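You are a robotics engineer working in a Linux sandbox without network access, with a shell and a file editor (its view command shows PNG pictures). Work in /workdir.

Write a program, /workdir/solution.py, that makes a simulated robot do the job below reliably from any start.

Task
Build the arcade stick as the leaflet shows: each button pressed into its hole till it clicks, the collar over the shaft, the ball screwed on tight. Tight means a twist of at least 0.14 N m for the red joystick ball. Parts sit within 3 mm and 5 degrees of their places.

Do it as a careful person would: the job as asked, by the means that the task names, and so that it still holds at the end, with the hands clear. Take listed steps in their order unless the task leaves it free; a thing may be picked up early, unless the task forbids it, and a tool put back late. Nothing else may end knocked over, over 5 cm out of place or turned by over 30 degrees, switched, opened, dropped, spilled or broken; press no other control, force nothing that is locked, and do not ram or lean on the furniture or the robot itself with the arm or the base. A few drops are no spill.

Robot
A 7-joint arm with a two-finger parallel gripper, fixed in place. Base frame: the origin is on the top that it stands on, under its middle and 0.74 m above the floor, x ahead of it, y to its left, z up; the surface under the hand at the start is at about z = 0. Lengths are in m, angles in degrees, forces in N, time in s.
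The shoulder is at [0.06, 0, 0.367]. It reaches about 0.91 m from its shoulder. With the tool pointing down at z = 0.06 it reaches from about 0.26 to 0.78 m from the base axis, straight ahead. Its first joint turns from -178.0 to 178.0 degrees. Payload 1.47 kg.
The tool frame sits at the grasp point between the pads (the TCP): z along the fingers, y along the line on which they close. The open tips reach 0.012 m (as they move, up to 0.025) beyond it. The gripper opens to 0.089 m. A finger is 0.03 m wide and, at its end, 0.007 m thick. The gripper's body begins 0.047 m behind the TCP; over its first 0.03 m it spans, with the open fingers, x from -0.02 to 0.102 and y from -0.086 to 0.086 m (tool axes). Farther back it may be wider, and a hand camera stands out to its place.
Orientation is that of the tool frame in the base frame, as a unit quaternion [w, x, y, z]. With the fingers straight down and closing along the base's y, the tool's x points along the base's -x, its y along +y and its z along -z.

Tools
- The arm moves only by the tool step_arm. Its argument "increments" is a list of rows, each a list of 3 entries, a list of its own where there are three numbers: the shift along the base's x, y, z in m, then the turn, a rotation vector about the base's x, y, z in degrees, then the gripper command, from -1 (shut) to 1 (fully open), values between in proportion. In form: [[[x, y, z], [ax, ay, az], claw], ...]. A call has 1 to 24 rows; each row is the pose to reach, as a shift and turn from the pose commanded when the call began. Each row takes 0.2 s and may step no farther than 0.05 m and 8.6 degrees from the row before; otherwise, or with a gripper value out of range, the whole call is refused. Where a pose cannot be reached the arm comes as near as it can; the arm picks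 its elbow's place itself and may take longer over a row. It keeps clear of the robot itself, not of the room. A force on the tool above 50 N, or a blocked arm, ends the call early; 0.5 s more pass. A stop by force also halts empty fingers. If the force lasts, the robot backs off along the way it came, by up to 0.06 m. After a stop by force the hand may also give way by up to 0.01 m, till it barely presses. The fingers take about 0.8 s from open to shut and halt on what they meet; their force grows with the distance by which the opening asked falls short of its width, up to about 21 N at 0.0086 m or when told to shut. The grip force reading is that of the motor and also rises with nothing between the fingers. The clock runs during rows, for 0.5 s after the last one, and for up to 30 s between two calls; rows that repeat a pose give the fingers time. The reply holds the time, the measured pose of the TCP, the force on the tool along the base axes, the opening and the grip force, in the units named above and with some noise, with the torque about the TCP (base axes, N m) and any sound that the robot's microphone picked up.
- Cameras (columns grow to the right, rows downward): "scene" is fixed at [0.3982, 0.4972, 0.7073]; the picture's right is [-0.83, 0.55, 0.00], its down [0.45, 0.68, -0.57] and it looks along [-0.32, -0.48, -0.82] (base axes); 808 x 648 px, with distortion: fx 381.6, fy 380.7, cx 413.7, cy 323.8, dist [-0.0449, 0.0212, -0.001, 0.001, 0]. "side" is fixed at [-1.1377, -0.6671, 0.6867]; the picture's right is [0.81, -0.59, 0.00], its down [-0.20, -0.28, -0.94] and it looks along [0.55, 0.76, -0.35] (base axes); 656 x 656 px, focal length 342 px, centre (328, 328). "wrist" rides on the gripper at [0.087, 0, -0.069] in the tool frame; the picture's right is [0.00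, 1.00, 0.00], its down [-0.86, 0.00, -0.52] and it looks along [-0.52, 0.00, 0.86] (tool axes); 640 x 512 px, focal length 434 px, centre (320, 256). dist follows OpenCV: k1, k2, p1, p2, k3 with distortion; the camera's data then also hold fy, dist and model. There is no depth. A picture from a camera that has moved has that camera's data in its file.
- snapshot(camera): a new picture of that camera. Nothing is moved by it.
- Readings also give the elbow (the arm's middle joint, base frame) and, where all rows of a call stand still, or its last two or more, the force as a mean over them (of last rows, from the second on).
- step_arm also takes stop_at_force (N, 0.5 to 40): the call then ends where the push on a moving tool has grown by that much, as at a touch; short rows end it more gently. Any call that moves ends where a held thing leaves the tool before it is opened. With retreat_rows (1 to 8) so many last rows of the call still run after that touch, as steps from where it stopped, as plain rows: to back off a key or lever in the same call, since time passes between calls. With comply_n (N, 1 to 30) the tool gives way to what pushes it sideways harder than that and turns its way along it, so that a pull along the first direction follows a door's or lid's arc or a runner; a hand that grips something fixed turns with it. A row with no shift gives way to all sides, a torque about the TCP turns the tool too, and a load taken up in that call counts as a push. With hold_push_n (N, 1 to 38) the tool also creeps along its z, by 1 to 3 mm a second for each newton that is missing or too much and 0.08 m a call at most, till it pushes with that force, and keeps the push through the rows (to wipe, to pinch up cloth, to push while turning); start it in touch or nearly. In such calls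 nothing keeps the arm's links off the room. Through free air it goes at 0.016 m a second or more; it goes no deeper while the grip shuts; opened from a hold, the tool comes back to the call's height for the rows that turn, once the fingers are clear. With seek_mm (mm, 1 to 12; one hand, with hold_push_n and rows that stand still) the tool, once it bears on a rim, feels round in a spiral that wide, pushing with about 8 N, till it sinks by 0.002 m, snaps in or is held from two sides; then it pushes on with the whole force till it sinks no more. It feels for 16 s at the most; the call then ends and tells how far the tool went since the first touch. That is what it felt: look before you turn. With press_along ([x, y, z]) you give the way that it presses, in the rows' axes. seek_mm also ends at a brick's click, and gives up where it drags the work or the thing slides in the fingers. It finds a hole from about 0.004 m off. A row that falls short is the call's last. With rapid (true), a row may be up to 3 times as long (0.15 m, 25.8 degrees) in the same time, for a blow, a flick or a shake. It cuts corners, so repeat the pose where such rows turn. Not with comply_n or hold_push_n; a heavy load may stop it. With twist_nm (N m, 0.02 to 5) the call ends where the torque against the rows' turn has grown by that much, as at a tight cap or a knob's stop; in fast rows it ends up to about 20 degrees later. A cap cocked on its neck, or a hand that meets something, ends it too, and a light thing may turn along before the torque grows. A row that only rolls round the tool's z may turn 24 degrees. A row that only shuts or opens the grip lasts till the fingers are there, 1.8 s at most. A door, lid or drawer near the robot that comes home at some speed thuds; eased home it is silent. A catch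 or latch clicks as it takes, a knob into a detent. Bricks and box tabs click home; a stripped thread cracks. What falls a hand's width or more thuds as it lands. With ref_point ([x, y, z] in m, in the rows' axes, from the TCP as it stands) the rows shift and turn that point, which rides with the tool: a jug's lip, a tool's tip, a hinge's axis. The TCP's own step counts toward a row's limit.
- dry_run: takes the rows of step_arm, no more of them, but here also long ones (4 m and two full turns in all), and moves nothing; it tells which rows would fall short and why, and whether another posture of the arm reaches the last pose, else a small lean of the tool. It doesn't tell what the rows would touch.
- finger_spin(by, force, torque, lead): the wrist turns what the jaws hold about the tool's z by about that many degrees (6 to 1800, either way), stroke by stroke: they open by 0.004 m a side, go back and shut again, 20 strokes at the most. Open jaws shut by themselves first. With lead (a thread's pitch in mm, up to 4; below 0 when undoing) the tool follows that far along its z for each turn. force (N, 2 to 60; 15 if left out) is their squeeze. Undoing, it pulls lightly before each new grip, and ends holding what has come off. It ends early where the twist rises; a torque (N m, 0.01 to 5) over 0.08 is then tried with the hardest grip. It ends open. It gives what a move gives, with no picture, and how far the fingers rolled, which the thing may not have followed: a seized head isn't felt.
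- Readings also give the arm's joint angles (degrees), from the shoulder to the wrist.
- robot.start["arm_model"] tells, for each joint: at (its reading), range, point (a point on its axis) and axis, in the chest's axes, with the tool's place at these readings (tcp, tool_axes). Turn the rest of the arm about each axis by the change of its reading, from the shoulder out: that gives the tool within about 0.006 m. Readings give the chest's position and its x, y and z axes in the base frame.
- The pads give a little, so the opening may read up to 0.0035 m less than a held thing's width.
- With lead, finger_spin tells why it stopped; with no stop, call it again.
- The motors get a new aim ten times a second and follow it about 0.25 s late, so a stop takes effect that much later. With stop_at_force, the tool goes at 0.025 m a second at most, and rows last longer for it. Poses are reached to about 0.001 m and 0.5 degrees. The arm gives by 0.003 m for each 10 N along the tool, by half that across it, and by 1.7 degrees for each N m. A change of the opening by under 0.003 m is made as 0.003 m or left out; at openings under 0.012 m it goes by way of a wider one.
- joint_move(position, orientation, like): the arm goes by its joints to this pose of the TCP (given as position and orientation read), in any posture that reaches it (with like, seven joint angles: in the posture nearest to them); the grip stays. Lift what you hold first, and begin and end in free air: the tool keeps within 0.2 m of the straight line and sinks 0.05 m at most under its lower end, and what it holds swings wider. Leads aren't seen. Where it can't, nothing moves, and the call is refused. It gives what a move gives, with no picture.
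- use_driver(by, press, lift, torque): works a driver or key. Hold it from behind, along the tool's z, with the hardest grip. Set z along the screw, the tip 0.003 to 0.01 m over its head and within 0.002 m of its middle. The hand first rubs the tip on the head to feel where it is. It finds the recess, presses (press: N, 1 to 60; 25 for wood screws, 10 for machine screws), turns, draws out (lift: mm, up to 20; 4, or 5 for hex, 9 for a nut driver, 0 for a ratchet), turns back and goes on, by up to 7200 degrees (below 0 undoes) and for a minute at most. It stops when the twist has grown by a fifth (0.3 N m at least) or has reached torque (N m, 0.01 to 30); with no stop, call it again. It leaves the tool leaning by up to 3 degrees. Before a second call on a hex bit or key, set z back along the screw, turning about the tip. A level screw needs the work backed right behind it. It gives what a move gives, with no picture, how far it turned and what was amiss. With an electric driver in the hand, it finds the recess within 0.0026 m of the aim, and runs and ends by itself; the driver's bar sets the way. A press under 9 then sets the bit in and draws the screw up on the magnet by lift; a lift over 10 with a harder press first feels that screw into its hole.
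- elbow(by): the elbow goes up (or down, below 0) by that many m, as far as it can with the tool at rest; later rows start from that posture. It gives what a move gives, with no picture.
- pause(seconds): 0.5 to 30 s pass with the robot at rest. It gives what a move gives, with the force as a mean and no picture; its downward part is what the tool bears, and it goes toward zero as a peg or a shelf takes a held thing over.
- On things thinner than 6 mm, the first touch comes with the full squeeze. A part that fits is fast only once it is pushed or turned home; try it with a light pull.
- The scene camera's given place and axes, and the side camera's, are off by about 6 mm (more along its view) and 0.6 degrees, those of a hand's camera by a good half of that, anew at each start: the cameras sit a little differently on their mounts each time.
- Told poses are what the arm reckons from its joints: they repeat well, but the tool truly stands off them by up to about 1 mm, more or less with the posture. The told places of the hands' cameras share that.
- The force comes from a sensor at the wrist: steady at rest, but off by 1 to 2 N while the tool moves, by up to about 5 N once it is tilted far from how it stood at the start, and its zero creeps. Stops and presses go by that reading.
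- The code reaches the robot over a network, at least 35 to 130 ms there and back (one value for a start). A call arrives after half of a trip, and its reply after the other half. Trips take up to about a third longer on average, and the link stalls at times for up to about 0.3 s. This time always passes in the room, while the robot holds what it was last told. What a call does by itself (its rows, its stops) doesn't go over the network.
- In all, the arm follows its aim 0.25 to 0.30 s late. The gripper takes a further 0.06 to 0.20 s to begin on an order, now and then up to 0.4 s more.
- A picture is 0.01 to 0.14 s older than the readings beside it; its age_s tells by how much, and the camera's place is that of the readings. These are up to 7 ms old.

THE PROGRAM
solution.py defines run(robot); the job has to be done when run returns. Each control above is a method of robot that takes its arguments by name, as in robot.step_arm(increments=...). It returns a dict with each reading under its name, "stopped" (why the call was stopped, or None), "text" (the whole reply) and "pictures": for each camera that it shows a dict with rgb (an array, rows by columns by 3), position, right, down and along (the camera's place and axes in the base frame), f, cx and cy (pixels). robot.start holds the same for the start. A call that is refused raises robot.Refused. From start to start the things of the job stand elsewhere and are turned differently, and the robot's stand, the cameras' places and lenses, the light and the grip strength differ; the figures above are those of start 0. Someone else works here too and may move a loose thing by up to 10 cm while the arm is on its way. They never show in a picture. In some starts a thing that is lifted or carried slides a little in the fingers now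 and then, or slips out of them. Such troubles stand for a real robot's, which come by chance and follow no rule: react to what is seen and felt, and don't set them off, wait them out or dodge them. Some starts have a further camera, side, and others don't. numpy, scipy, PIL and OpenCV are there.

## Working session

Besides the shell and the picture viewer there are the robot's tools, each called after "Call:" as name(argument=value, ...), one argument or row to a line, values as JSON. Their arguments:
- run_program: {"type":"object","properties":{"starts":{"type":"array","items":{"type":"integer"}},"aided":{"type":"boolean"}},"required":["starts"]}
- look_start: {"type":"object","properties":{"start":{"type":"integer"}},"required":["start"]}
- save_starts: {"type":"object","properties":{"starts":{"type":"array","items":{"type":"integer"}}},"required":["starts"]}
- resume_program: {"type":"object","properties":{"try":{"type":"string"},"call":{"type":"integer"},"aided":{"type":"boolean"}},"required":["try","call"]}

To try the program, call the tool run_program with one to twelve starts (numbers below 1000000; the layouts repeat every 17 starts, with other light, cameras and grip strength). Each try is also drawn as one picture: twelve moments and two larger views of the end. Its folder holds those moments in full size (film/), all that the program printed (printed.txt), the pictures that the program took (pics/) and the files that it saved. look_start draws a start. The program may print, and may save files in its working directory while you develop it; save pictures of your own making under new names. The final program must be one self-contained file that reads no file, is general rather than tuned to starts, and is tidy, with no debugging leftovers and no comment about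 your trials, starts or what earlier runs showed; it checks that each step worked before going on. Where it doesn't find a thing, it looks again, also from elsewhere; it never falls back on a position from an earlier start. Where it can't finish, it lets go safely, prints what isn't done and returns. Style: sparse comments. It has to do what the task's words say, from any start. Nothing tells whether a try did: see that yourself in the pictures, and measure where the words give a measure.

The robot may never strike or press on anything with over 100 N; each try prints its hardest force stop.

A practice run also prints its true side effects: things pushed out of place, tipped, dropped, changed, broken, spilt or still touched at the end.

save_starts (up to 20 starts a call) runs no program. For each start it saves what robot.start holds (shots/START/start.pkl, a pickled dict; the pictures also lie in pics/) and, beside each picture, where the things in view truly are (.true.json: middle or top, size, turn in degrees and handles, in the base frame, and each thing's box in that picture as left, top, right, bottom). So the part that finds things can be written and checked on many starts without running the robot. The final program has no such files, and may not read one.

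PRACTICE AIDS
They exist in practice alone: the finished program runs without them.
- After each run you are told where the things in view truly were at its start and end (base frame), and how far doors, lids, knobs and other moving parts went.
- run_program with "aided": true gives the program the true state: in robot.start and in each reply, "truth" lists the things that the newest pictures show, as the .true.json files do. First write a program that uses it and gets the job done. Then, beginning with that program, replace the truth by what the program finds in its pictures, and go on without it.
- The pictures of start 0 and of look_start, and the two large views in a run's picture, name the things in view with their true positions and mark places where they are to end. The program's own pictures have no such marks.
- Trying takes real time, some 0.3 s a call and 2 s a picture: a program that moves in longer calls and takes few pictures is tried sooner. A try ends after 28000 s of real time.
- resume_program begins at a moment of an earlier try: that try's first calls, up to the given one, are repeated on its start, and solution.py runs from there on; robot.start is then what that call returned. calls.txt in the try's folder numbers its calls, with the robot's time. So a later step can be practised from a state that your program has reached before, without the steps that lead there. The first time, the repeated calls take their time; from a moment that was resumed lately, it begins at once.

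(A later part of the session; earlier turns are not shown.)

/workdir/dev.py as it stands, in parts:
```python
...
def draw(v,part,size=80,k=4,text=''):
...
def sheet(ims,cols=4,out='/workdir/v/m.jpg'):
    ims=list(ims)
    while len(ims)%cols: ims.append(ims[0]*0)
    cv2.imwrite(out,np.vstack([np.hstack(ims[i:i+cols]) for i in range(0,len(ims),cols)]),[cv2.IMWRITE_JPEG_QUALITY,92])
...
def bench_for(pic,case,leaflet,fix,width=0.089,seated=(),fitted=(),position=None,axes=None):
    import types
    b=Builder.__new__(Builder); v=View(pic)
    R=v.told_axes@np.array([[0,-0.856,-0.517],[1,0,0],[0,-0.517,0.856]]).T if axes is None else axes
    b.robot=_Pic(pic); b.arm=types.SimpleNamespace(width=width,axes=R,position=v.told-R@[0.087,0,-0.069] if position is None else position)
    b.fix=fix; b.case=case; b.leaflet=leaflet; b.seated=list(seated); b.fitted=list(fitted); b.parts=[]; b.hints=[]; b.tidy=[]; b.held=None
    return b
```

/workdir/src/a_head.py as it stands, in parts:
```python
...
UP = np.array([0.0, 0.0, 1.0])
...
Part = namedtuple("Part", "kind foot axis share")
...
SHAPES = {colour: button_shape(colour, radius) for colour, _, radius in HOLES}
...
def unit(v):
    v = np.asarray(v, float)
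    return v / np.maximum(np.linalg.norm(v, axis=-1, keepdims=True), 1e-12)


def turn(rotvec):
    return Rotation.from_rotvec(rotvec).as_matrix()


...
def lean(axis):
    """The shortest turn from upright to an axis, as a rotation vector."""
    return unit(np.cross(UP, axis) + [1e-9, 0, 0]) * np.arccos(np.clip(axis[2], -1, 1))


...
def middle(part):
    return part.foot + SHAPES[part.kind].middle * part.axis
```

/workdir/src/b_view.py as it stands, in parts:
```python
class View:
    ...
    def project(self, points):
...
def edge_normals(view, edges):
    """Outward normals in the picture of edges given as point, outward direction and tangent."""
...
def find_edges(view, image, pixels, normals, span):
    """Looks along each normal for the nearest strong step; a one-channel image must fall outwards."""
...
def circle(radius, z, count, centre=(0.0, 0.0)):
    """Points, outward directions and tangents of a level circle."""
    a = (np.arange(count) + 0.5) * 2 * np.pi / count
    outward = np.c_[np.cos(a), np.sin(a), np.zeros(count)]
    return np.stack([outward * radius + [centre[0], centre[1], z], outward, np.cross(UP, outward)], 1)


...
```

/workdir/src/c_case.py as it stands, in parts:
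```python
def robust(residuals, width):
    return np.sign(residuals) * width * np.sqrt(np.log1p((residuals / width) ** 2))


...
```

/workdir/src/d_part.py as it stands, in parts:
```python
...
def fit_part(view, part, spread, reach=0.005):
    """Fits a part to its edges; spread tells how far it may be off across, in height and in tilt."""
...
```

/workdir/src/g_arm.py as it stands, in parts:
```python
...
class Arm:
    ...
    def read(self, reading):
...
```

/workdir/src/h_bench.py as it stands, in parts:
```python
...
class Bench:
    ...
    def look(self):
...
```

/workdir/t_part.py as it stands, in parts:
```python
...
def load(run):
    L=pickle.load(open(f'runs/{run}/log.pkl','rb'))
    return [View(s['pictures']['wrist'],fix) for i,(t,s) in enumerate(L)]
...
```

```bash
cd /workdir && cat dev.py kin.py mont.py; cut -c1-400 runs/008_start9/trace.txt | head -40
```

```text
import glob,pickle,json,time,sys
for f in sorted(glob.glob('/workdir/src/[a-y]_*.py')): exec(compile(open(f).read(),f,'exec'))
np.set_printoptions(precision=2,suppress=True,linewidth=170)
def draw(v,part,size=80,k=4,text=''):
    shape=SHAPES[part.kind]; axes=turn(lean(part.axis))
    size=int(0.027*v.scale(middle(part))); k=480/(2*size)
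    u0=v.project(middle(part))-size
    im=cv2.warpAffine((255*(v.rgb/255)**0.6).astype(np.uint8)[:,:,::-1].copy(),np.array([[k,0,-k*u0[0]],[0,k,-k*u0[1]]],float),(480,480),flags=cv2.INTER_CUBIC)
    pts,n,m=part_edges(v,shape,part.foot,axes)
    px=v.project(part.foot+pts@axes.T); ok=v.sees(px)
    for p,o in zip((px-u0)*k,ok): cv2.circle(im,tuple(int(round(a)) for a in p),2,(255,0,255) if o else (0,255,255),-1)
    cv2.putText(im,text,(4,16),0,0.55,(0,255,255),2)
    return im
def sheet(ims,cols=4,out='/workdir/v/m.jpg'):
    ims=list(ims)
    while len(ims)%cols: ims.append(ims[0]*0)
    cv2.imwrite(out,np.vstack([np.hstack(ims[i:i+cols]) for i in range(0,len(ims),cols)]),[cv2.IMWRITE_JPEG_QUALITY,92])
def truth_of(k):
    T={}
    for f in sorted(glob.glob(f'/workdir/shots/{k}/pics/*.true.json')):
        for t in json.load(open(f))['things']: T[(t['name'],tuple(t['centre']))]=t
    return list(T.values())
def named(T,n): return [t for t in T if n in t['name']]
def leaf_truth(T):
    t=named(T,'leaflet')[0]; y=np.radians(t['yaw']); return np.r_[to_base([*t['centre'][:2],y],[0,-0.0965,0])[:2],y]
class _Pic:
    def __init__(s,pic): s.pic=pic
    def snapshot(s,camera): return {'pictures':{camera:s.pic}}
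def bench_for(pic,case,leaflet,fix,width=0.089,seated=(),fitted=(),position=None,axes=None):
    import types
    b=Builder.__new__(Builder); v=View(pic)
    R=v.told_axes@np.array([[0,-0.856,-0.517],[1,0,0],[0,-0.517,0.856]]).T if axes is None else axes
    b.robot=_Pic(pic); b.arm=types.SimpleNamespace(width=width,axes=R,position=v.told-R@[0.087,0,-0.069] if position is None else position)
    b.fix=fix; b.case=case; b.leaflet=leaflet; b.seated=list(seated); b.fitted=list(fitted); b.parts=[]; b.hints=[]; b.tidy=[]; b.held=None
    return b
import pickle, numpy as np
from scipy.spatial.transform import Rotation as Rot
def rodr(w,a):
    K=np.array([[0,-w[2],w[1]],[w[2],0,-w[0]],[-w[1],w[0],0]])
    return np.eye(3)+np.sin(a)*K+(1-np.cos(a))*K@K
class Kin:
    def __init__(s,start):
        m=start['arm_model']; c=np.array(start['chest position']); A=np.array(start['chest axes']).T
        s.q0=np.radians(m['at']); s.lim=np.radians(m['range'])
        s.pt=np.array(m['point'])@A.T+c; s.ax=np.array(m['axis'])@A.T; s.ax/=np.linalg.norm(s.ax,axis=1)[:,None]
        s.tcp=A@np.array(m['tcp'])+c; s.R0=Rot.from_matrix(A@np.array(m['tool_axes']).T).as_matrix()
    def fk(s,q):
        R=np.eye(3); t=np.zeros(3); P=[]; W=[]
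        for i in range(7):
            P.append(R@s.pt[i]+t); W.append(R@s.ax[i])
            Ri=rodr(s.ax[i],q[i]-s.q0[i]); t=t+R@(s.pt[i]-Ri@s.pt[i]); R=R@Ri
        return R@s.tcp+t, R@s.R0, np.array(P), np.array(W)
    def ik(s,p,R,q,fix=None,it=100):
        q=np.array(q,float)
        for _ in range(it):
            x,Rm,P,W=s.fk(q)
            e=np.r_[p-x,0.3*Rot.from_matrix(R@Rm.T).as_rotvec()]
            if np.linalg.norm(e)<1e-5: break
            J=np.vstack([np.cross(W,x-P).T,0.3*W.T])
            if fix is not None: J[:,fix]=0
            d=J.T@np.linalg.solve(J@J.T+1e-5*np.eye(6),e)
            q+=d*min(1,0.3/np.abs(d).max())
        return (q+np.pi)%(2*np.pi)-np.pi,np.linalg.norm(e)
def down(yaw,pitch=0): return (Rot.from_euler('z',yaw,degrees=True)*Rot.from_euler('y',180+pitch,degrees=True)).as_matrix()
if __name__=='__main__':
    np.set_printoptions(precision=3,suppress=True,linewidth=150)
    k=Kin(pickle.load(open('shots/0/start.pkl','rb')))
    x,R,P,W=k.fk(np.zeros(7)); print(x,R,P,W,sep='\n')
    for r in (0.15,0.2,0.25,0.3,0.4,0.5):
      for seed in ([0,0,0,140,0,40,0],[0,20,0,140,170,-20,170]):
        for j3 in (0,20,40,60):
            sd=np.radians(seed); sd[2]=np.radians(j3); sd[0]=-np.radians(j3)
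            q,e=k.ik(np.array([0.06+r,0,0.075]),down(180),sd,fix=2)
            print(r,np.round(np.degrees(q)),round(e,4),k.fk(q)[2][3])
import sys, cv2, numpy as np, glob, os
def mont(files, out, cols=3, scale=1.0):
    ims=[]
    for f in files:
        im=cv2.imread(f)
        im=cv2.resize(im,(int(640*scale),int(512*scale)),interpolation=cv2.INTER_AREA)
        cv2.putText(im,os.path.basename(f)[:3],(5,20),0,0.6,(0,255,255),2); ims.append(im)
    while len(ims)%cols: ims.append(ims[0]*0)
    cv2.imwrite(out,np.vstack([np.hstack(ims[i:i+cols]) for i in range(0,len(ims),cols)]),[cv2.IMWRITE_JPEG_QUALITY,92])
if __name__=='__main__':
    d=sys.argv[1]; ids=sys.argv[2].split(',')
    cols=int(sys.argv[3]) if len(sys.argv)>3 else 3
    sc=float(sys.argv[4]) if len(sys.argv)>4 else 1.0
    mont([glob.glob(f'{d}/pics/{int(i):03d}_*.png')[-1] for i in ids],'v/m.jpg',cols,sc)
>> survey
1 step_ 2  t=1.1 [352.4 152.3 330.2] F [-0.1  0.  -0.2] Tz 0.0 w=88.7 J [57, -31, -26, 142, -14, 66, -139]  
2 snap scene #0
      search_case (array([353., 227.]), 266, 0.98)
3 joint 0  t=3.4 [328.9 208.4 329.8] F [-0.1 -0.1  0. ] Tz 0.01 w=88.7 J [38, -25, -1, 141, 0, 64, -89]  
>> approach 0.31
5 step_ 2  t=4.5 [352.9 227.  310. ] F [-0.2 -0.3  0. ] Tz 0.0 w=88.7 J [38, -17, 0, 137, 0, 60, -89]  
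      stance [353. 227. 310.] [90.  0.  0.] r=0.371 best cost 0.25 room 0.184
6 snap wrist #1
>> approach 0.31
7 dry would fall short: row 23, 24 (row 23: joint 2, 7 at its end (1 is at the shoulder); short by 0.001 m and 29.0 degrees; another posture of the arm reaches the last pose)
!! approach the place is out of reach
!! survey the place is out of reach
Traceback (most recent call last):
  File "solution.py", line 1089, in run
    try: _run(_Robot(robot))
         ~~~~^^^^^^^^^^^^^^^
  File "solution.py", line 1017, in run
    builder.survey()
    ~~~~~~~~~~~~~~^^
  File "solution.py", line 1077, in g
    try: r = f(self, *a, **k)
             ~^^^^^^^^^^^^^^^
  File "solution.py", line 778, in survey
    views.append(self.view_of(spot, HIGH, [swing]))
                 ~~~~~~~~~~~~^^^^^^^^^^^^^^^^^^^^^
  File "solution.py", line 751, in view_of
    self.approach(options, height)
    ~~~~~~~~~~~~~^^^^^^^^^^^^^^^^^
  File "solution.py", line 1077, in g
    try: r = f(self, *a, **k)
             ~^^^^^^^^^^^^^^^
  File "solution.py", line 740, in approach
    raise Setback("the place is out of reach")
<run_path>.Setback: the place is out of reach
```

```bash
cd /workdir && cut -c1-330 runs/008_start2/trace.txt | grep -v 'fit_part.* 0\.[0-3][0-9] (0.006' | sed "s/\['stops so far[^]]*\]//" | sed -n 1,134p | grep -v fit_part | cut -c1-260
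```

```text
>> survey
1 step_ 3  t=1.3 [388.3 -31.2 329.7] F [-0.1 -0.3  0.4] Tz 0.0 w=88.8 J [94, 66, -123, 137, 49, 92, 128]  
2 snap scene #0
      search_case (array([259.,  11.]), 257, 1.05)
3 joint 0  t=5.1 [399.7  18.4 330.1] F [-0.2  0.2 -0.1] Tz 0.0 w=88.8 J [2, -25, 0, 140, 0, 64, 89]  
>> approach 0.31
5 step_ 4  t=6.7 [317.   14.8 309.6] F [-0.2  0.2  0.1] Tz 0.0 w=88.8 J [2, -43, 1, 156, 0, 67, 89]  
      stance [317.6  14.2 310. ] [-90.   0.   0.] r=0.258 best cost 0.37 room 0.106
6 snap wrist #1
>> approach 0.31
8 step_ 22  t=12.2 [318.1  14.4 309.8] F [ 0.  -0.2  0.2] Tz 0.0 w=88.8 J [40, -51, -31, 154, -24, 73, -44]  
9 step_ 4  t=13.6 [317.7  14.3 309.8] F [-0.1  0.   0.3] Tz 0.0 w=88.8 J [45, -53, -35, 154, -28, 75, -61]  
      stance [317.6  14.2 310. ] [90.  0.  0.] r=0.258 best cost 0.37 room 0.107
10 snap wrist #2
      fit_case (1, array([265.5,   3.4]), np.float64(256.62), None, 0.87)
      fit_case (1, array([266.4,   3.7]), np.float64(256.59), None, 0.87)
11 snap scene #3
      search_leaflet (array([445.6, -21.9]), 273, 0.73)
>> approach 0.17
13 step_ 6  t=20.8 [298.4  98.3 171. ] F [-0.1 -0.1  0.3] Tz 0.0 w=88.8 J [56, -31, -42, 168, -32, 40, -52]  
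      stance [298.2  99.  170. ] [75.  0.  0.] r=0.258 best cost 0.00 room 0.088
14 snap wrist #4
>> approach 0.17
16 step_ 6  t=22.9 [309.1 -65.6 169.9] F [ 0.1  0.1 -0.1] Tz 0.0 w=88.8 J [27, -35, -51, 168, -41, 43, -45]  
      stance [309.6 -65.4 170. ] [75.  0.  0.] r=0.258 best cost 0.01 room 0.099
17 snap wrist #5
      fit_case (4, array([265.8,   3.6]), np.float64(256.55), array([-1.1,  1.8, -0.4,  4.3,  1.2,  1.4]), 0.81)
>> pick white
>> find white
>> approach 0.19
19 step_ 9  t=30.0 [374.9 237.5 189.3] F [-0.3  0.2  0.2] Tz 0.0 w=88.8 J [78, -1, -41, 143, 0, 37, -59]  
      stance [373.8 237.6 190. ] [60.  0.  0.] r=0.394 best cost 0.04 room 0.088
20 snap wrist #6
>> scan
>> approach 0.19
22 step_ 15  t=35.8 [ 319.3 -285.4  190.5] F [-0.3 -0.1  0. ] Tz 0.0 w=88.8 J [33, -16, -82, 144, -26, 40, -40]  
      stance [ 319.8 -286.4  190. ] [60.  0.  0.] r=0.387 best cost 0.04 room 0.142
23 snap wrist #7
>> scan
>> approach 0.12
25 step_ 3  t=39.6 [ 321.2 -280.6  119.2] F [-0.2 -0.4  0.4] Tz 0.0 w=44.0 J [69, -19, -121, 145, -35, 29, -23]  
      stance [ 321.  -280.6   45.5] [50.  0.  0.] r=0.383 best cost 0.17 room 0.086
26 snap wrist #8
27 step_ 3  t=41.1 [ 320.2 -281.3   70. ] F [-0.2  0.   0.1] Tz 0.0 w=44.0 J [81, -28, -136, 142, -50, 24, -13]  
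28 step_ 4 {'stop_at_force': 6} t=42.9 [ 320.3 -279.7   44.7] F [-0.1  0.1 -0.1] Tz 0.0 w=44.0 J [88, -32, -143, 140, -57, 22, -7]  
29 snap wrist #9
30 step_ 2  t=44.2 [ 321.2 -280.9   44.7] F [-0.1  0.2  0.3] Tz 0.01 w=44.0 J [87, -32, -143, 140, -57, 21, -8]  
31 step_ 1  t=46.0 [ 321.2 -280.8   44.8] F [-0.3  0.3  0.5] Tz 0.0 w=27.6 J [87, -32, -143, 140, -57, 21, -7]  
32 step_ 4  t=47.4 [ 320.5 -280.8   59.4] F [-0.1 -0.1  0.5] Tz 0.0 w=27.6 J [84, -29, -139, 141, -53, 23, -10]  
>> hover (0.1, 0.056) 0.049
>> approach 0.13369422137196185
34 step_ 12  t=50.6 [ 297.9 -106.   133.4] F [-0.3 -0.1  0.2] Tz 0.0 w=27.6 J [21, -22, -56, 169, -40, 29, -22]  
      stance [ 297.6 -106.2   88.7] [49.8  0.2 -0.2] r=0.260 best cost 0.11 room 0.095
35 snap wrist #10
>> see_held
      held [-0.8 -0.3 39.7] [ 0.2 -0.3]
      fit_case (1, array([266. ,   3.4]), np.float64(256.52), None, 0.99)
36 step_ 5  t=52.6 [ 297.2 -107.1   93. ] F [-0.3 -0.4 -0.1] Tz 0.0 w=27.6 J [42, -4, -72, 170, -20, 11, -36]  
37 snap wrist #11
>> see_held
      held [-1.1 -0.2 39.7] [ 0.2 -0.3]
      fit_case (1, array([265.6,   3.5]), np.float64(256.58), None, 0.99)
38 step_ 2  t=54.1 [ 298.6 -106.7   92.2] F [-0.2 -0.2  0.1] Tz 0.01 w=27.6 J [43, -3, -72, 170, -18, 10, -36]  
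>> lower_onto 0.049 0.005 0.0025
39 step_ 4 {'stop_at_force': 5} t=55.5 [ 298.9 -106.6   84.1] F [-0.5  0.3  0.3] Tz 0.0 w=27.6 J [46, 4, -63, 169, 24, 8, -65]  
40 step_ 1  t=56.5 [ 299.  -106.7   84.1] F [0.  0.  0.2] Tz 0.01 w=37.2 J [46, 4, -63, 169, 24, 8, -65]  
>> press 0
41 step_ 2  t=57.5 [ 296.6 -106.1   90.4] F [0.  0.2 0.3] Tz 0.0 w=37.2 J [78, 4, -95, 170, 23, 10, -65]  
42 step_ 1  t=58.8 [ 296.5 -106.1   90.3] F [-0.2  0.3  0.3] Tz 0.0 w=0.0 J [78, 4, -95, 170, 23, 10, -65]  
43 step_ 11 {'stop_at_force': 32} t=61.3 [ 297.1 -106.5   82.2] F [-3.2  2.   7.5] Tz -0.03 w=0.0 J [41, 4, -57, 169, 26, 8, -67] stopped in row 8: the force on the tool passed its limit at 52 N (the readings are from after the stop); the commanded pose is now
44 step_ 4  t=63.0 [ 295.9 -105.8  102.3] F [0.  0.3 0.2] Tz 0.0 w=0.0 J [31, -9, -65, 170, -31, 15, -28]  
>> pick yellow
>> find yellow
>> approach 0.12
45 step_ 11  t=66.0 [326.8 -43.3 230.1] F [-0.4 -0.1  0.3] Tz 0.0 w=44.4 J [34, -45, -45, 161, -36, 58, -60]  
46 joint 0  t=69.6 [326.9 -42.9 230.4] F [-0.2 -0.1 -0.3] Tz 0.01 w=44.4 J [85, 9, -101, 135, -167, -46, 74]  
48 step_ 8  t=71.9 [ 372.6 -275.1  119.4] F [-0.3  0.2  0.2] Tz 0.0 w=44.4 J [-11, 41, -43, 107, -141, -46, -3]  
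      stance [ 372.8 -274.8   44.6] [150.   0.   0.] r=0.416 best cost 0.26 room 0.057
49 snap wrist #12
50 step_ 3  t=73.4 [ 372.8 -274.8   70.2] F [-0.2  0.2  0.1] Tz 0.0 w=44.4 J [-15, 46, -38, 107, -136, -40, -8]  
51 step_ 4 {'stop_at_force': 6} t=75.2 [ 372.3 -274.2   43.8] F [-0.4 -0.4  0.4] Tz 0.01 w=44.4 J [-17, 49, -35, 107, -134, -38, -10]  
52 snap wrist #13
>> scan
!! pick the yellow part isn't where it was
>> recover
53 step_ 3  t=77.3 [ 371.8 -274.1   64.1] F [-0.2 -0.1  0.3] Tz 0.0 w=44.4 J [-16, 47, -37, 107, -135, -40, -8]  
>> pick yellow
>> find yellow
>> approach 0.12
55 step_ 6  t=79.3 [ 382.3 -206.2  120. ] F [-0.2 -0.2  0.2] Tz 0.0 w=44.4 J [-2, 36, -41, 115, -144, -41, -2]  
      stance [ 382.  -206.8   44.9] [150.   0.   0.] r=0.383 best cost 0.20 room 0.046
56 snap wrist #14
57 step_ 3  t=80.8 [ 382.2 -207.5   69.2] F [0.2 0.1 0.3] Tz 0.01 w=44.4 J [-8, 41, -35, 116, -138, -35, -9]  
58 step_ 4 {'stop_at_force': 6} t=82.6 [ 382.1 -206.5   44.3] F [-0.4  0.   0.3] Tz 0.0 w=44.4 J [-10, 43, -32, 115, -136, -33, -11]  
59 snap wrist #15
60 step_ 1  t=84.0 [ 381.9 -206.3   44.4] F [ 0.1 -0.3  0.4] Tz 0.0 w=27.6 J [-10, 43, -33, 116, -136, -32, -11]  
61 step_ 4  t=85.5 [ 382.1 -206.7   59.7] F [-0.2 -0.1  0.3] Tz 0.0 w=27.6 J [-8, 42, -34, 116, -137, -34, -9]  
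>> hover (0.056, 0.056) 0.049
>> approach 0.13329649105798547
63 step_ 11  t=88.5 [307.1 -63.8 133.6] F [-0.4 -0.1 -0.2] Tz 0.0 w=27.6 J [25, 13, -47, 143, -158, -29, 4]  
      stance [306.8 -64.   88.3] [150.    0.1  -0.4] r=0.255 best cost 0.16 room 0.076
64 snap wrist #16
>> see_held
      held [-0.1 -0.3 39.4] [ 0.1 -0.3]
      fit_case (1, array([265.7,   3.4]), np.float64(256.51), None, 0.97)
65 step_ 5  t=90.5 [306.3 -64.5  92.1] F [-0.5  0.   0.2] Tz 0.0 w=27.6 J [13, 19, -37, 144, -146, -22, -9]  
66 snap wrist #17
```

```bash
cd /workdir && grep -n 'stopped in row' runs/008_start2/trace.txt | cut -c1-600; cut -c1-210 runs/008_start2/trace.txt | grep -v 'fit_part.* 0\.[0-3][0-9] (0.006' | sed "s/\['stops so far[^]]*\]//" | sed -n '345,$p' | grep -v '^>>' | cut -c1-170 | tail -75
```

```text
94:43 step_ 11 {'stop_at_force': 32} t=61.3 [ 297.1 -106.5   82.2] F [-3.2  2.   7.5] Tz -0.03 w=0.0 J [41, 4, -57, 169, 26, 8, -67] stopped in row 8: the force on the tool passed its limit at 52 N (the readings are from after the stop); the commanded pose is now the measured one ['heard: snap', 'stops so far: 1, the hardest at 52 N', 'stopped in row 8: the force on the tool passed its limit at 52 N (the readings are from after the stop); the commanded pose is now the measured one']
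201:94 step_ 11 {'stop_at_force': 32} t=128.9 [217.4   4.9  82.4] F [ 0.  -0.5  1.5] Tz 0.0 w=0.0 J [63, 24, -70, 161, -129, -23, 84] stopped in row 11: the force on the tool changed by as much as was asked; the commanded pose now lies on the row's line, as far along as the tool got ['heard: snap', 'stops so far: 1, the hardest at 52 N', "stopped in row 11: the force on the tool changed by as much as was asked; the commanded pose now lies on the row's line, as far along as the tool got"]
270:122 step_ 11 {'stop_at_force': 32} t=165.8 [256.8 -53.3  82.5] F [-0.7 -0.2  2.8] Tz -0.02 w=0.0 J [21, 16, -49, 156, -135, -17, 4] stopped in row 11: the force on the tool changed by as much as was asked; the commanded pose now lies on the row's line, as far along as the tool got ['heard: snap', 'stops so far: 1, the hardest at 52 N', "stopped in row 11: the force on the tool changed by as much as was asked; the commanded pose now lies on the row's line, as far along as the tool got"]
313:144 step_ 11 {'stop_at_force': 32} t=195.6 [205.5 -82.9  82.8] F [-0.3 -0.7  1.7] Tz 0.0 w=0.0 J [36, 25, -70, 160, -131, -22, 72] stopped in row 11: the force on the tool changed by as much as was asked; the commanded pose now lies on the row's line, as far along as the tool got ['heard: snap', 'stops so far: 1, the hardest at 52 N', "stopped in row 11: the force on the tool changed by as much as was asked; the commanded pose now lies on the row's line, as far along as the tool got"]
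350:161 step_ 4 {'stop_at_force': 5} t=219.2 [256.8  -6.5  85. ] F [-0.1 -0.2  0. ] Tz 0.0 w=33.6 J [40, 15, -57, 159, -132, -17, 20] stopped in row 4: the force on the tool changed by as much as was asked; the commanded pose now lies on the row's line, as far along as the tool got ['stops so far: 1, the hardest at 52 N', "stopped in row 4: the force on the tool changed by as much as was asked; the commanded pose now lies on the row's line, as far along as the tool got"]
355:165 step_ 11 {'stop_at_force': 32} t=225.5 [257.3  -7.5  81.9] F [-0.8 -0.3  3.3] Tz -0.01 w=0.0 J [38, 15, -55, 159, -130, -17, 18] stopped in row 11: the force on the tool changed by as much as was asked; the commanded pose now lies on the row's line, as far along as the tool got ['heard: snap', 'stops so far: 1, the hardest at 52 N', "stopped in row 11: the force on the tool changed by as much as was asked; the commanded pose now lies on the row's line, as far along as the tool got"]
397:186 step_ 11 {'stop_at_force': 32} t=252.4 [217.3 -40.3  82.4] F [-0.3  0.   2.5] Tz 0.0 w=0.0 J [55, 30, -79, 164, -117, -27, 63] stopped in row 11: the force on the tool changed by as much as was asked; the commanded pose now lies on the row's line, as far along as the tool got ['heard: snap', 'stops so far: 1, the hardest at 52 N', "stopped in row 11: the force on the tool changed by as much as was asked; the commanded pose now lies on the row's line, as far along as the tool got"]
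168 step_ 10  t=229.8 [ 267.6 -207.   120.2] F [-0.1  0.2 -0.2] Tz 0.0 w=50.0 J [18, 35, -71, 139, -133, -35, 37]  
      stance [ 267.2 -206.8   44.5] [99.6 -8.   0. ] r=0.293 best cost 0.51 room 0.057
169 snap wrist #36
      fit_part green [ 265.2 -209.1    4.7] [-0. -0.] 0.52 (0.004, 0.002, 0.0001)
      fit_part green [ 265.3 -209.     5. ] [-0. -0.] 0.52 (0.004, 1e-05, 0.0001)
170 step_ 3  t=231.3 [ 267.  -206.8   69.1] F [-0.3  0.1  0.1] Tz 0.0 w=50.0 J [6, 36, -57, 141, -123, -26, 28]  
171 step_ 4 {'stop_at_force': 6} t=233.1 [ 266.3 -206.9   44.6] F [-0.2  0.3  0.2] Tz 0.0 w=50.0 J [-1, 37, -48, 140, -121, -22, 26]  
172 snap wrist #37
      fit_part green [ 265.5 -208.6    4.9] [-0. -0.] 0.90 (0.004, 0.002, 0.0001)
      fit_part green [ 265.5 -208.5    5. ] [-0. -0.] 0.90 (0.004, 1e-05, 0.0001)
173 step_ 2  t=234.4 [ 267.3 -207.3   44.6] F [0.  0.2 0. ] Tz 0.0 w=50.0 J [-2, 36, -48, 140, -121, -22, 25]  
174 step_ 1  t=236.2 [ 267.3 -207.3   44.7] F [ 0.  -0.1  0.3] Tz 0.0 w=33.2 J [-2, 36, -48, 140, -121, -22, 25]  
175 step_ 4  t=237.6 [ 266.9 -207.    59.8] F [-0.4  0.1 -0.3] Tz 0.0 w=33.2 J [2, 36, -53, 140, -124, -24, 28]  
177 step_ 14  t=241.2 [215.1 -40.5 117. ] F [-0.3  0.3  0.2] Tz 0.01 w=33.2 J [70, 35, -93, 163, -127, -36, 71]  
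      stance [215.3 -40.6  88.6] [49.4 -7.7 -0.1] r=0.161 best cost 0.41 room 0.031
178 snap wrist #38
      fit_part green [213.  -41.6  77.3] [-0.1  0. ] 0.50 (0.001, 0.0003, 0.005)
      fit_part green [213.4 -41.7  77.4] [-0.   0.1] 0.00 (0.004, 0.004, 0.2)
      held [ 3.1 -0.3 39.6] [-7.7  0. ]
      fit_case (1, array([265.9,   3.4]), np.float64(256.5), None, 0.96)
179 step_ 4  t=243.0 [216.5 -41.   92.9] F [-0.1 -0.1 -0.2] Tz -0.01 w=33.2 J [60, 32, -83, 163, -121, -30, 67]  
180 snap wrist #39
      fit_part green [214.5 -42.1  53.1] [-0.3  0.1] 0.61 (0.001, 0.0003, 0.005)
      fit_part green [214.4 -42.1  53.2] [-0.2  0.1] 0.00 (0.004, 0.004, 0.2)
      held [ 3.2 -0.3 39.7] [-7.8  0.1]
      fit_case (1, array([265.9,   3.3]), np.float64(256.49), None, 0.98)
181 step_ 2  t=244.4 [215.6 -40.8  92.8] F [-0.1  0.1  0. ] Tz 0.0 w=33.2 J [60, 31, -83, 164, -121, -30, 66]  
182 step_ 5 {'stop_at_force': 5} t=246.1 [215.5 -40.8  84. ] F [0.  0.2 0.1] Tz 0.0 w=33.2 J [56, 31, -79, 164, -118, -28, 64]  
183 step_ 1  t=247.1 [215.5 -40.8  84. ] F [ 0.1 -0.2  0.2] Tz -0.01 w=43.2 J [56, 31, -79, 164, -118, -28, 64]  
184 step_ 2  t=248.1 [216.9 -39.7  89.5] F [-0.2  0.1  0. ] Tz 0.0 w=43.2 J [60, 31, -82, 164, -120, -29, 66]  
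185 step_ 1  t=249.5 [217.  -39.7  90.1] F [0.1 0.  0.1] Tz -0.01 w=0.0 J [60, 31, -82, 164, -120, -29, 66]  
186 step_ 11 {'stop_at_force': 32} t=252.4 [217.3 -40.3  82.4] F [-0.3  0.   2.5] Tz 0.0 w=0.0 J [55, 30, -79, 164, -117, -27, 63] stopped in row 11: the force on the too
187 step_ 4  t=253.9 [217.4 -40.5 100.4] F [0.  0.4 0. ] Tz 0.01 w=0.0 J [63, 32, -87, 164, -122, -31, 68]  
189 step_ 10  t=256.8 [ 265.  -280.2  119.6] F [-0.4  0.1 -0.3] Tz 0.0 w=50.0 J [-6, 40, -62, 127, -126, -45, 28]  
      stance [ 265.5 -280.7   44.5] [100.   0.   0.] r=0.348 best cost 0.26 room 0.091
190 snap wrist #40
      fit_part green [ 264.9 -281.5    4.3] [ 0. -0.] 0.54 (0.004, 0.002, 0.0001)
      fit_part green [ 265.1 -281.3    5. ] [ 0. -0.] 0.57 (0.004, 1e-05, 0.0001)
191 step_ 3  t=258.3 [ 265.6 -281.8   69.8] F [-0.4  0.2  0.2] Tz 0.0 w=50.0 J [-14, 44, -53, 128, -118, -39, 20]  
192 step_ 4 {'stop_at_force': 6} t=260.1 [ 265.5 -280.9   44.6] F [-0.3  0.2  0.3] Tz 0.0 w=50.0 J [-17, 46, -49, 128, -114, -37, 17]  
193 snap wrist #41
      fit_part green [ 265.5 -280.5    5. ] [-0. -0.] 0.90 (0.004, 0.002, 0.0001)
      fit_part green [ 265.5 -280.5    5. ] [-0. -0.] 0.90 (0.004, 1e-05, 0.0001)
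194 step_ 1  t=262.2 [ 265.5 -281.    44.7] F [-0.4  0.1  0.4] Tz 0.0 w=33.6 J [-17, 46, -49, 128, -114, -37, 17]  
195 step_ 4  t=263.6 [ 264.9 -281.7   59. ] F [-0.4  0.   0.1] Tz 0.0 w=33.6 J [-15, 45, -51, 128, -116, -38, 19]  
197 step_ 12  t=266.8 [243.8 -93.5 133.9] F [-0.2 -0.2  0.1] Tz 0.0 w=33.6 J [48, 14, -86, 154, -148, -28, 40]  
      stance [244.4 -94.7  88.6] [100.1   0.1  -0. ] r=0.207 best cost 0.11 room 0.058
198 snap wrist #42
      fit_part green [244.5 -93.9  94.3] [0.  0.5] 0.16 (0.001, 0.0003, 0.005)
      fit_part green [243.6 -93.2  94.3] [0.1 0.5] 0.00 (0.004, 0.004, 0.2)
!! see_held the green part isn't in the fingers as it was
!! hover the green part isn't in the fingers as it was
199 step_ 3  t=268.2 [244.5 -94.2 154.4] F [-0.3 -0.2 -0.1] Tz 0.0 w=33.6 J [62, 16, -101, 153, -150, -33, 42]  
201 step_ 2  t=269.4 [244.7 -95.1 133.1] F [-0.6  0.   0.2] Tz 0.0 w=33.6 J [47, 14, -86, 154, -147, -28, 39]  
      stance [244.4 -94.7  88.6] [100.1   0.1  -0. ] r=0.207 best cost 0.11 room 0.058
202 snap wrist #43
      fit_part green [245.5 -95.5  93.4] [-0.1  0. ] 0.27 (0.001, 0.0003, 0.005)
      fit_part green [244.8 -94.8  93.5] [-0. -0.] 0.00 (0.004, 0.004, 0.2)
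!! see_held the green part isn't in the fingers as it was
!! hover the green part isn't in the fingers as it was
203 step_ 3  t=270.9 [244.7 -94.1 152.9] F [-0.4 -0.3  0.1] Tz 0.0 w=33.6 J [62, 16, -100, 154, -149, -33, 41]  
205 step_ 2  t=272.1 [244.6 -94.9 134.1] F [-0.4 -0.2  0.1] Tz 0.0 w=33.6 J [49, 15, -87, 154, -147, -28, 38]  
      stance [244.4 -94.7  88.6] [100.1   0.1  -0. ] r=0.207 best cost 0.11 room 0.058
206 snap wrist #44
      fit_part green [245.4 -95.2  94.4] [ 0.  -0.1] 0.27 (0.001, 0.0003, 0.005)
      fit_part green [244.8 -94.6  94.5] [ 0.  -0.1] 0.00 (0.004, 0.004, 0.2)
!! see_held the green part isn't in the fingers as it was
!! hover the green part isn't in the fingers as it was
207 step_ 3  t=273.5 [244.4 -94.9 153.8] F [-0.4  0.2  0.3] Tz 0.0 w=33.6 J [62, 16, -101, 153, -150, -33, 41]  
```

```bash
cd /workdir && cat > t_held.py <<'EOF'
exec(open('dev.py').read())
run=sys.argv[1]
M=pickle.load(open(run+'/meta.pkl','rb'))
files=sorted(glob.glob(run+'/pics/*.png'))
def pic_of(m):
    for f in files:
        if m['cam'] in f:
            im=cv2.imread(f)[:,:,::-1]
            if int(im.sum())==m['sum']: return dict(m['pic'],rgb=im),f
def bench(m):
    s=m['state']; pic,f=pic_of(m)
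    b=bench_for(pic,s['case'],s['leaflet'],s['fix'],s['width'],s['seated'],s['fitted'],s['position'],s['axes'])
    b.held=None if s['held'] is None else Part(*s['held'])
    return b,f
if __name__=='__main__':
    ims=[]
    for i in map(int,sys.argv[2].split(',')):
        b,f=bench(M[i]); v=b.look(); a=b.arm; h=b.held
        was=h._replace(foot=a.position+a.axes@h.foot,axis=a.axes@h.axis)
        p=fit_part(v,was,(0.001,0.0003,0.005),0.002)
        print(i,f,p.foot*1000,p.share)
        ims.append(draw(v,p,text=f'{i} {p.kind} {p.share:.2f}'))
    sheet(ims)
EOF
python3 t_held.py runs/008_start2 10,16,20,25,30,34,38,42
```

```text
10 runs/008_start2/pics/042_wrist.png [ 297.24 -106.16   93.67] 0.5913978494623656
16 runs/008_start2/pics/078_wrist.png [306.87 -63.77  94.17] 0.37634408602150543
20 runs/008_start2/pics/105_wrist.png [214.45   4.1   81.34] 0.48387096774193555
25 runs/008_start2/pics/133_wrist.png [256.97 -51.26  93.18] 0.21505376344086025
30 runs/008_start2/pics/162_wrist.png [201.69 -83.66  81.54] 0.5555555555555556
34 runs/008_start2/pics/185_wrist.png [257.18  -6.77  90.  ] 0.860215053763441
38 runs/008_start2/pics/208_wrist.png [213.05 -41.62  77.32] 0.5
42 runs/008_start2/pics/230_wrist.png [244.53 -93.9   94.26] 0.16129032258064518
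```

View /workdir/v/m.jpg

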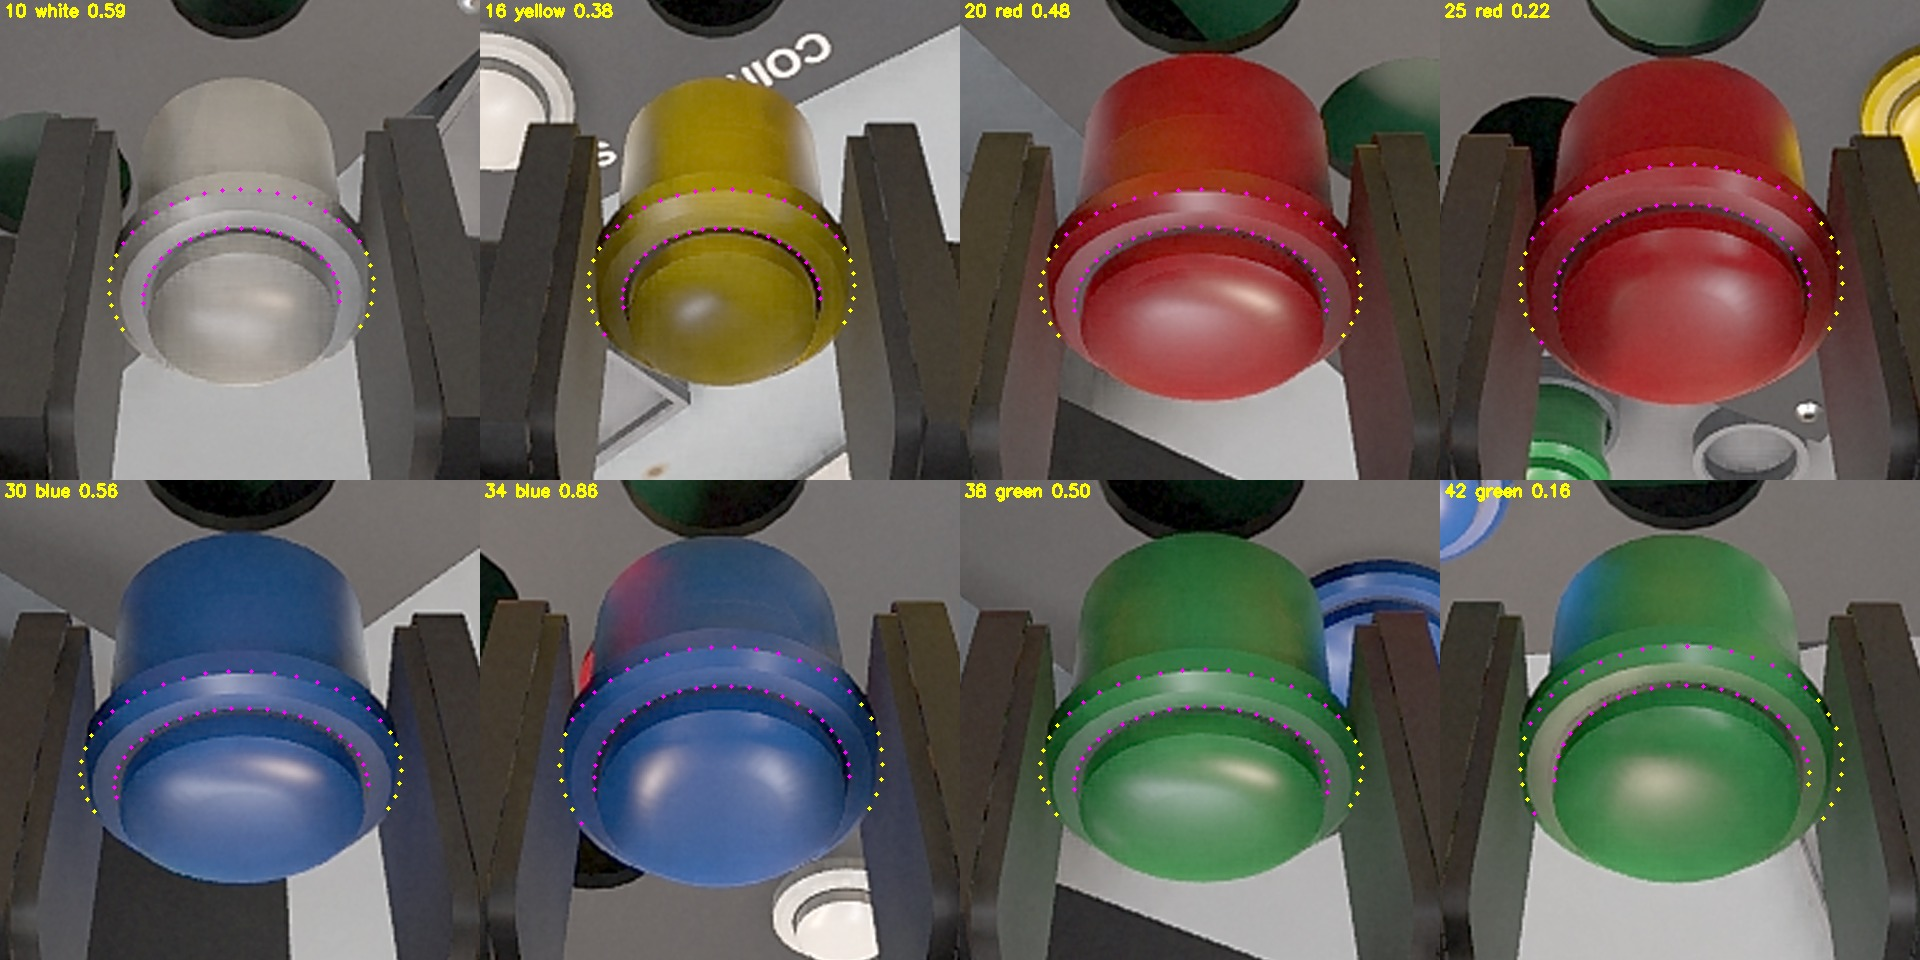

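```bash
cd /workdir && cat > src/d_part.py <<'EOF'


def surface(shape):
    profile = np.array(shape.profile)
    between = [a + k * (b - a) for a, b in zip(profile, profile[1:]) if b[1] - a[1] > 0.004
               for k in np.linspace(0.1, 0.9, 9)]
    profile = np.array([*profile, *between])
    return (profile[:, None, :1] * circle(1.0, 0.0, 90)[:, 0] + profile[:, None, 1:] * UP).reshape(-1, 3)


def outline(view, shape, foot, axes):
    """Points (part frame) round a part's outline, and their outward normals in the picture."""
    skin = surface(shape)
    pixels = view.project(foot + skin @ axes.T)
    spokes = pixels - (pixels.min(0) + pixels.max(0)) / 2
    sector = np.floor(np.arctan2(spokes[:, 1], spokes[:, 0]) * 30 / np.pi)
    order = np.lexsort((np.linalg.norm(spokes, axis=1), sector))
    rim = order[np.r_[np.diff(sector[order]) > 0, True]]
    along = unit(np.roll(pixels[rim], -1, 0) - np.roll(pixels[rim], 1, 0))
    return skin[rim], np.c_[along[:, 1], -along[:, 0]]


def part_edges(view, shape, foot, axes, whole):
    """Points (part frame), normals and sides of a part's edges: its rings from above, else or if whole its outline."""
    eye = unit((view.eye - foot - shape.middle * axes[:, 2]) @ axes)
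    rings = shape.rings if eye[2] > 0.3 else []
    groups = []
    if whole or not rings:
        groups.append((*outline(view, shape, foot, axes), 1))
    for radius, height, side, least in rings:
        if side < 0 or not whole:
            local = circle(radius, height, 48)
            local = local[local[:, 1] @ eye > least]
            edges = local @ axes.T
            edges[:, 0] += foot
            groups.append((local[:, 0], side * edge_normals(view, edges), side))
    points, normals, sides = zip(*groups)
    return np.concatenate(points), np.concatenate(normals), np.repeat(sides, [len(p) for p in points])


def fit_part(view, part, spread, reach=0.005, whole=False):
    """Fits a part to its edges; spread tells how far it may be off across, in height and in tilt."""
    shape = SHAPES[part.kind]
    tone, centre, start = view.tone(shape.colour), middle(part), turn(lean(part.axis))
    scale, spread = view.scale(centre), np.array(spread)[[0, 0, 1, 2, 2, 2]]
    x = np.zeros(6)

    def placed(x):
        axes = turn(x[3:]) @ start
        return centre + x[:3] - shape.middle * axes[:, 2], axes

    def misses(x):
        foot, axes = placed(x)
        return np.sum((view.project(foot + points @ axes.T) - targets) * normals, 1)

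    for span in np.geomspace(max(reach * scale, 3), 2, 4):
        foot, axes = placed(x)
        points, normals, sides = part_edges(view, shape, foot, axes, whole)
        pixels = view.project(foot + points @ axes.T)
        targets, strength, seen = find_edges(view, view.rgb if whole and span < 4 else tone, pixels, normals, span)
        inner = sides < 0
        if inner.any():
            targets[inner], strength[inner], _ = find_edges(view, view.grey, pixels[inner], normals[inner], span)
        good = seen & (strength > 5)
        if good.sum() < 12:
            return part._replace(share=0.0)
        weight = good * np.sqrt(np.minimum(strength / np.median(strength[good]), 1))
        x = least_squares(lambda x: np.r_[weight * robust(misses(x), span / 3), 0.7 * x / spread],
                          x, x_scale=spread, max_nfev=6).x
    met = good & (abs(misses(x)) < 1.2)
    groups = [inner | ~inner] if whole else [inner, ~inner]
    share = min(met[group].sum() / max(seen[group].sum(), 0.6 * group.sum()) for group in groups if group.any())
    foot, axes = placed(x)
    return Part(part.kind, foot, axes[:, 2], float(share))
EOF
sed -i 's/def draw(v,part,size=80,k=4,text=..):/def draw(v,part,size=80,k=4,text="",whole=False):/; s/part_edges(v,shape,part.foot,axes)/part_edges(v,shape,part.foot,axes,whole)/' dev.py
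python3 - <<'EOF'
s=open('/workdir/t_held.py').read()
s=s[:s.index("if __name__")]+'''if __name__=='__main__':
    ims=[]
    ids=list(map(int,sys.argv[2].split(','))) if len(sys.argv)>2 else []
    for i,m in enumerate(M):
        if m['state'] is None or m['state']['held'] is None or m['cam']!='wrist': continue
        b,f=bench(M[i]); v=b.look(); a=b.arm; h=b.held
        was=h._replace(foot=a.position+a.axes@h.foot,axis=a.axes@h.axis)
        p=fit_part(v,was,(0.001,0.0003,0.005),0.002,True)
        q=fit_part(v,was,(0.004,0.004,0.2),0.003,True)
        print(i,h.kind,h.foot*1000,*[((r.foot-was.foot)@a.axes*1000,np.degrees(np.cross(was.axis,r.axis)@a.axes)[:2],round(r.share,2)) for r in (p,q)])
        if i in ids: ims.append(draw(v,q,text=f'{i} {p.kind} {q.share:.2f}',whole=True))
    if ims: sheet(ims)
'''
open('/workdir/t_held.py','w').write(s)
EOF
python3 t_held.py runs/008_start2 10,16,20,25,30,34,38,42 | sed 's/array//g'
```

```text
10 white [-0.93 -0.   39.69] (([ 0.  , -0.35,  0.14]), ([ 0.02, -0.13]), 0.72) (([-1.99, -0.07,  1.49]), ([-0.38, -1.51]), 0.86)
11 white [-0.78 -0.34 39.72] (([-0.58, -0.05, -0.23]), ([ 0.22, -0.66]), 0.83) (([-1.68, -0.01,  0.35]), ([ 0.27, -1.77]), 0.88)
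16 yellow [-0.3 -0.  39.3] (([ 0.06, -0.33,  0.12]), ([ 0.08, -0.24]), 0.77) (([-0.89, -0.42,  0.65]), ([ 0.28, -1.1 ]), 0.78)
17 yellow [-0.13 -0.27 39.43] (([-0.44,  0.9 ,  0.29]), ([-0.17, -0.35]), 0.81) (([-1.73,  1.04,  1.13]), ([-0.49, -1.35]), 0.93)
20 red [ 3.11  0.   39.14] (([-0.51,  0.4 ,  0.63]), ([-0.07, -0.23]), 0.64) (([-2.17,  0.6 ,  1.81]), ([-1.07, -1.93]), 0.81)
21 red [ 3.57 -0.19 39.24] (([0.01, 0.21, 0.11]), ([ 0.11, -0.22]), 0.65) (([-1.63,  0.16,  1.19]), ([ 0.11, -1.74]), 0.79)
25 red [ 0.73  0.   39.  ] (([0.67, 0.49, 0.11]), ([-0.06, -0.62]), 0.81) (([-0.63,  0.52,  0.94]), ([-0.15, -1.73]), 0.86)
26 red [ 0.73  0.   39.  ] (([ 0.51,  0.41, -0.06]), ([-0.03, -0.48]), 0.85) (([-0.71,  0.45,  0.64]), ([-0.15, -1.58]), 0.88)
27 red [ 1.41  0.34 39.08] (([-0.09,  0.2 , -0.06]), ([-0.02, -0.62]), 0.81) (([-1.4 ,  0.26,  0.74]), ([-0.2 , -1.76]), 0.89)
30 blue [ 3.15 -0.   39.66] (([-0.55, -0.54,  0.12]), ([-0.02, -0.79]), 0.68) (([-1.87, -0.49,  0.93]), ([-0.14, -2.19]), 0.87)
31 blue [ 3.37 -0.38 39.68] (([ 0.41, -0.1 , -0.52]), ([-0.06, -0.13]), 0.76) (([-1.97, -0.05,  1.1 ]), ([-0.48, -1.79]), 0.76)
34 blue [-0.47 -0.   39.3 ] (([-0.  ,  0.13, -0.26]), ([ 0.32, -0.72]), 0.81) (([-0.71, -0.12,  0.1 ]), ([ 0.91, -1.56]), 0.9)
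35 blue [-0.21  0.32 39.31] (([ 0.05, -0.25, -0.31]), ([ 0.31, -0.42]), 0.76) (([-0.5 , -0.38, -0.06]), ([ 0.65, -1.06]), 0.79)
38 green [ 3.35 -0.   39.51] (([-0.98,  0.06,  0.39]), ([-0.01, -0.38]), 0.69) (([-2.81,  0.03,  1.65]), ([-0.33, -2.02]), 0.74)
39 green [ 3.11 -0.3  39.63] (([ 0.46,  0.17, -0.39]), ([-0.25, -0.15]), 0.79) (([-2.46,  0.75,  1.7 ]), ([-0.97, -1.94]), 0.83)
42 green [ 0.23 -0.   39.6 ] (([-0.59,  0.73,  0.29]), ([0.42, 0.04]), 0.79) (([-1.89,  0.2 ,  1.19]), ([ 1.56, -0.96]), 0.82)
43 green [ 0.23 -0.   39.6 ] (([-0.38,  0.34,  0.21]), ([ 0.33, -0.05]), 0.72) (([-2.04, -0.13,  1.4 ]), ([ 1.68, -0.92]), 0.86)
44 green [ 0.23 -0.   39.6 ] (([-0.47,  0.25,  0.26]), ([ 0.37, -0.07]), 0.66) (([-2.21, -0.32,  1.49]), ([ 1.85, -1.1 ]), 0.91)
```

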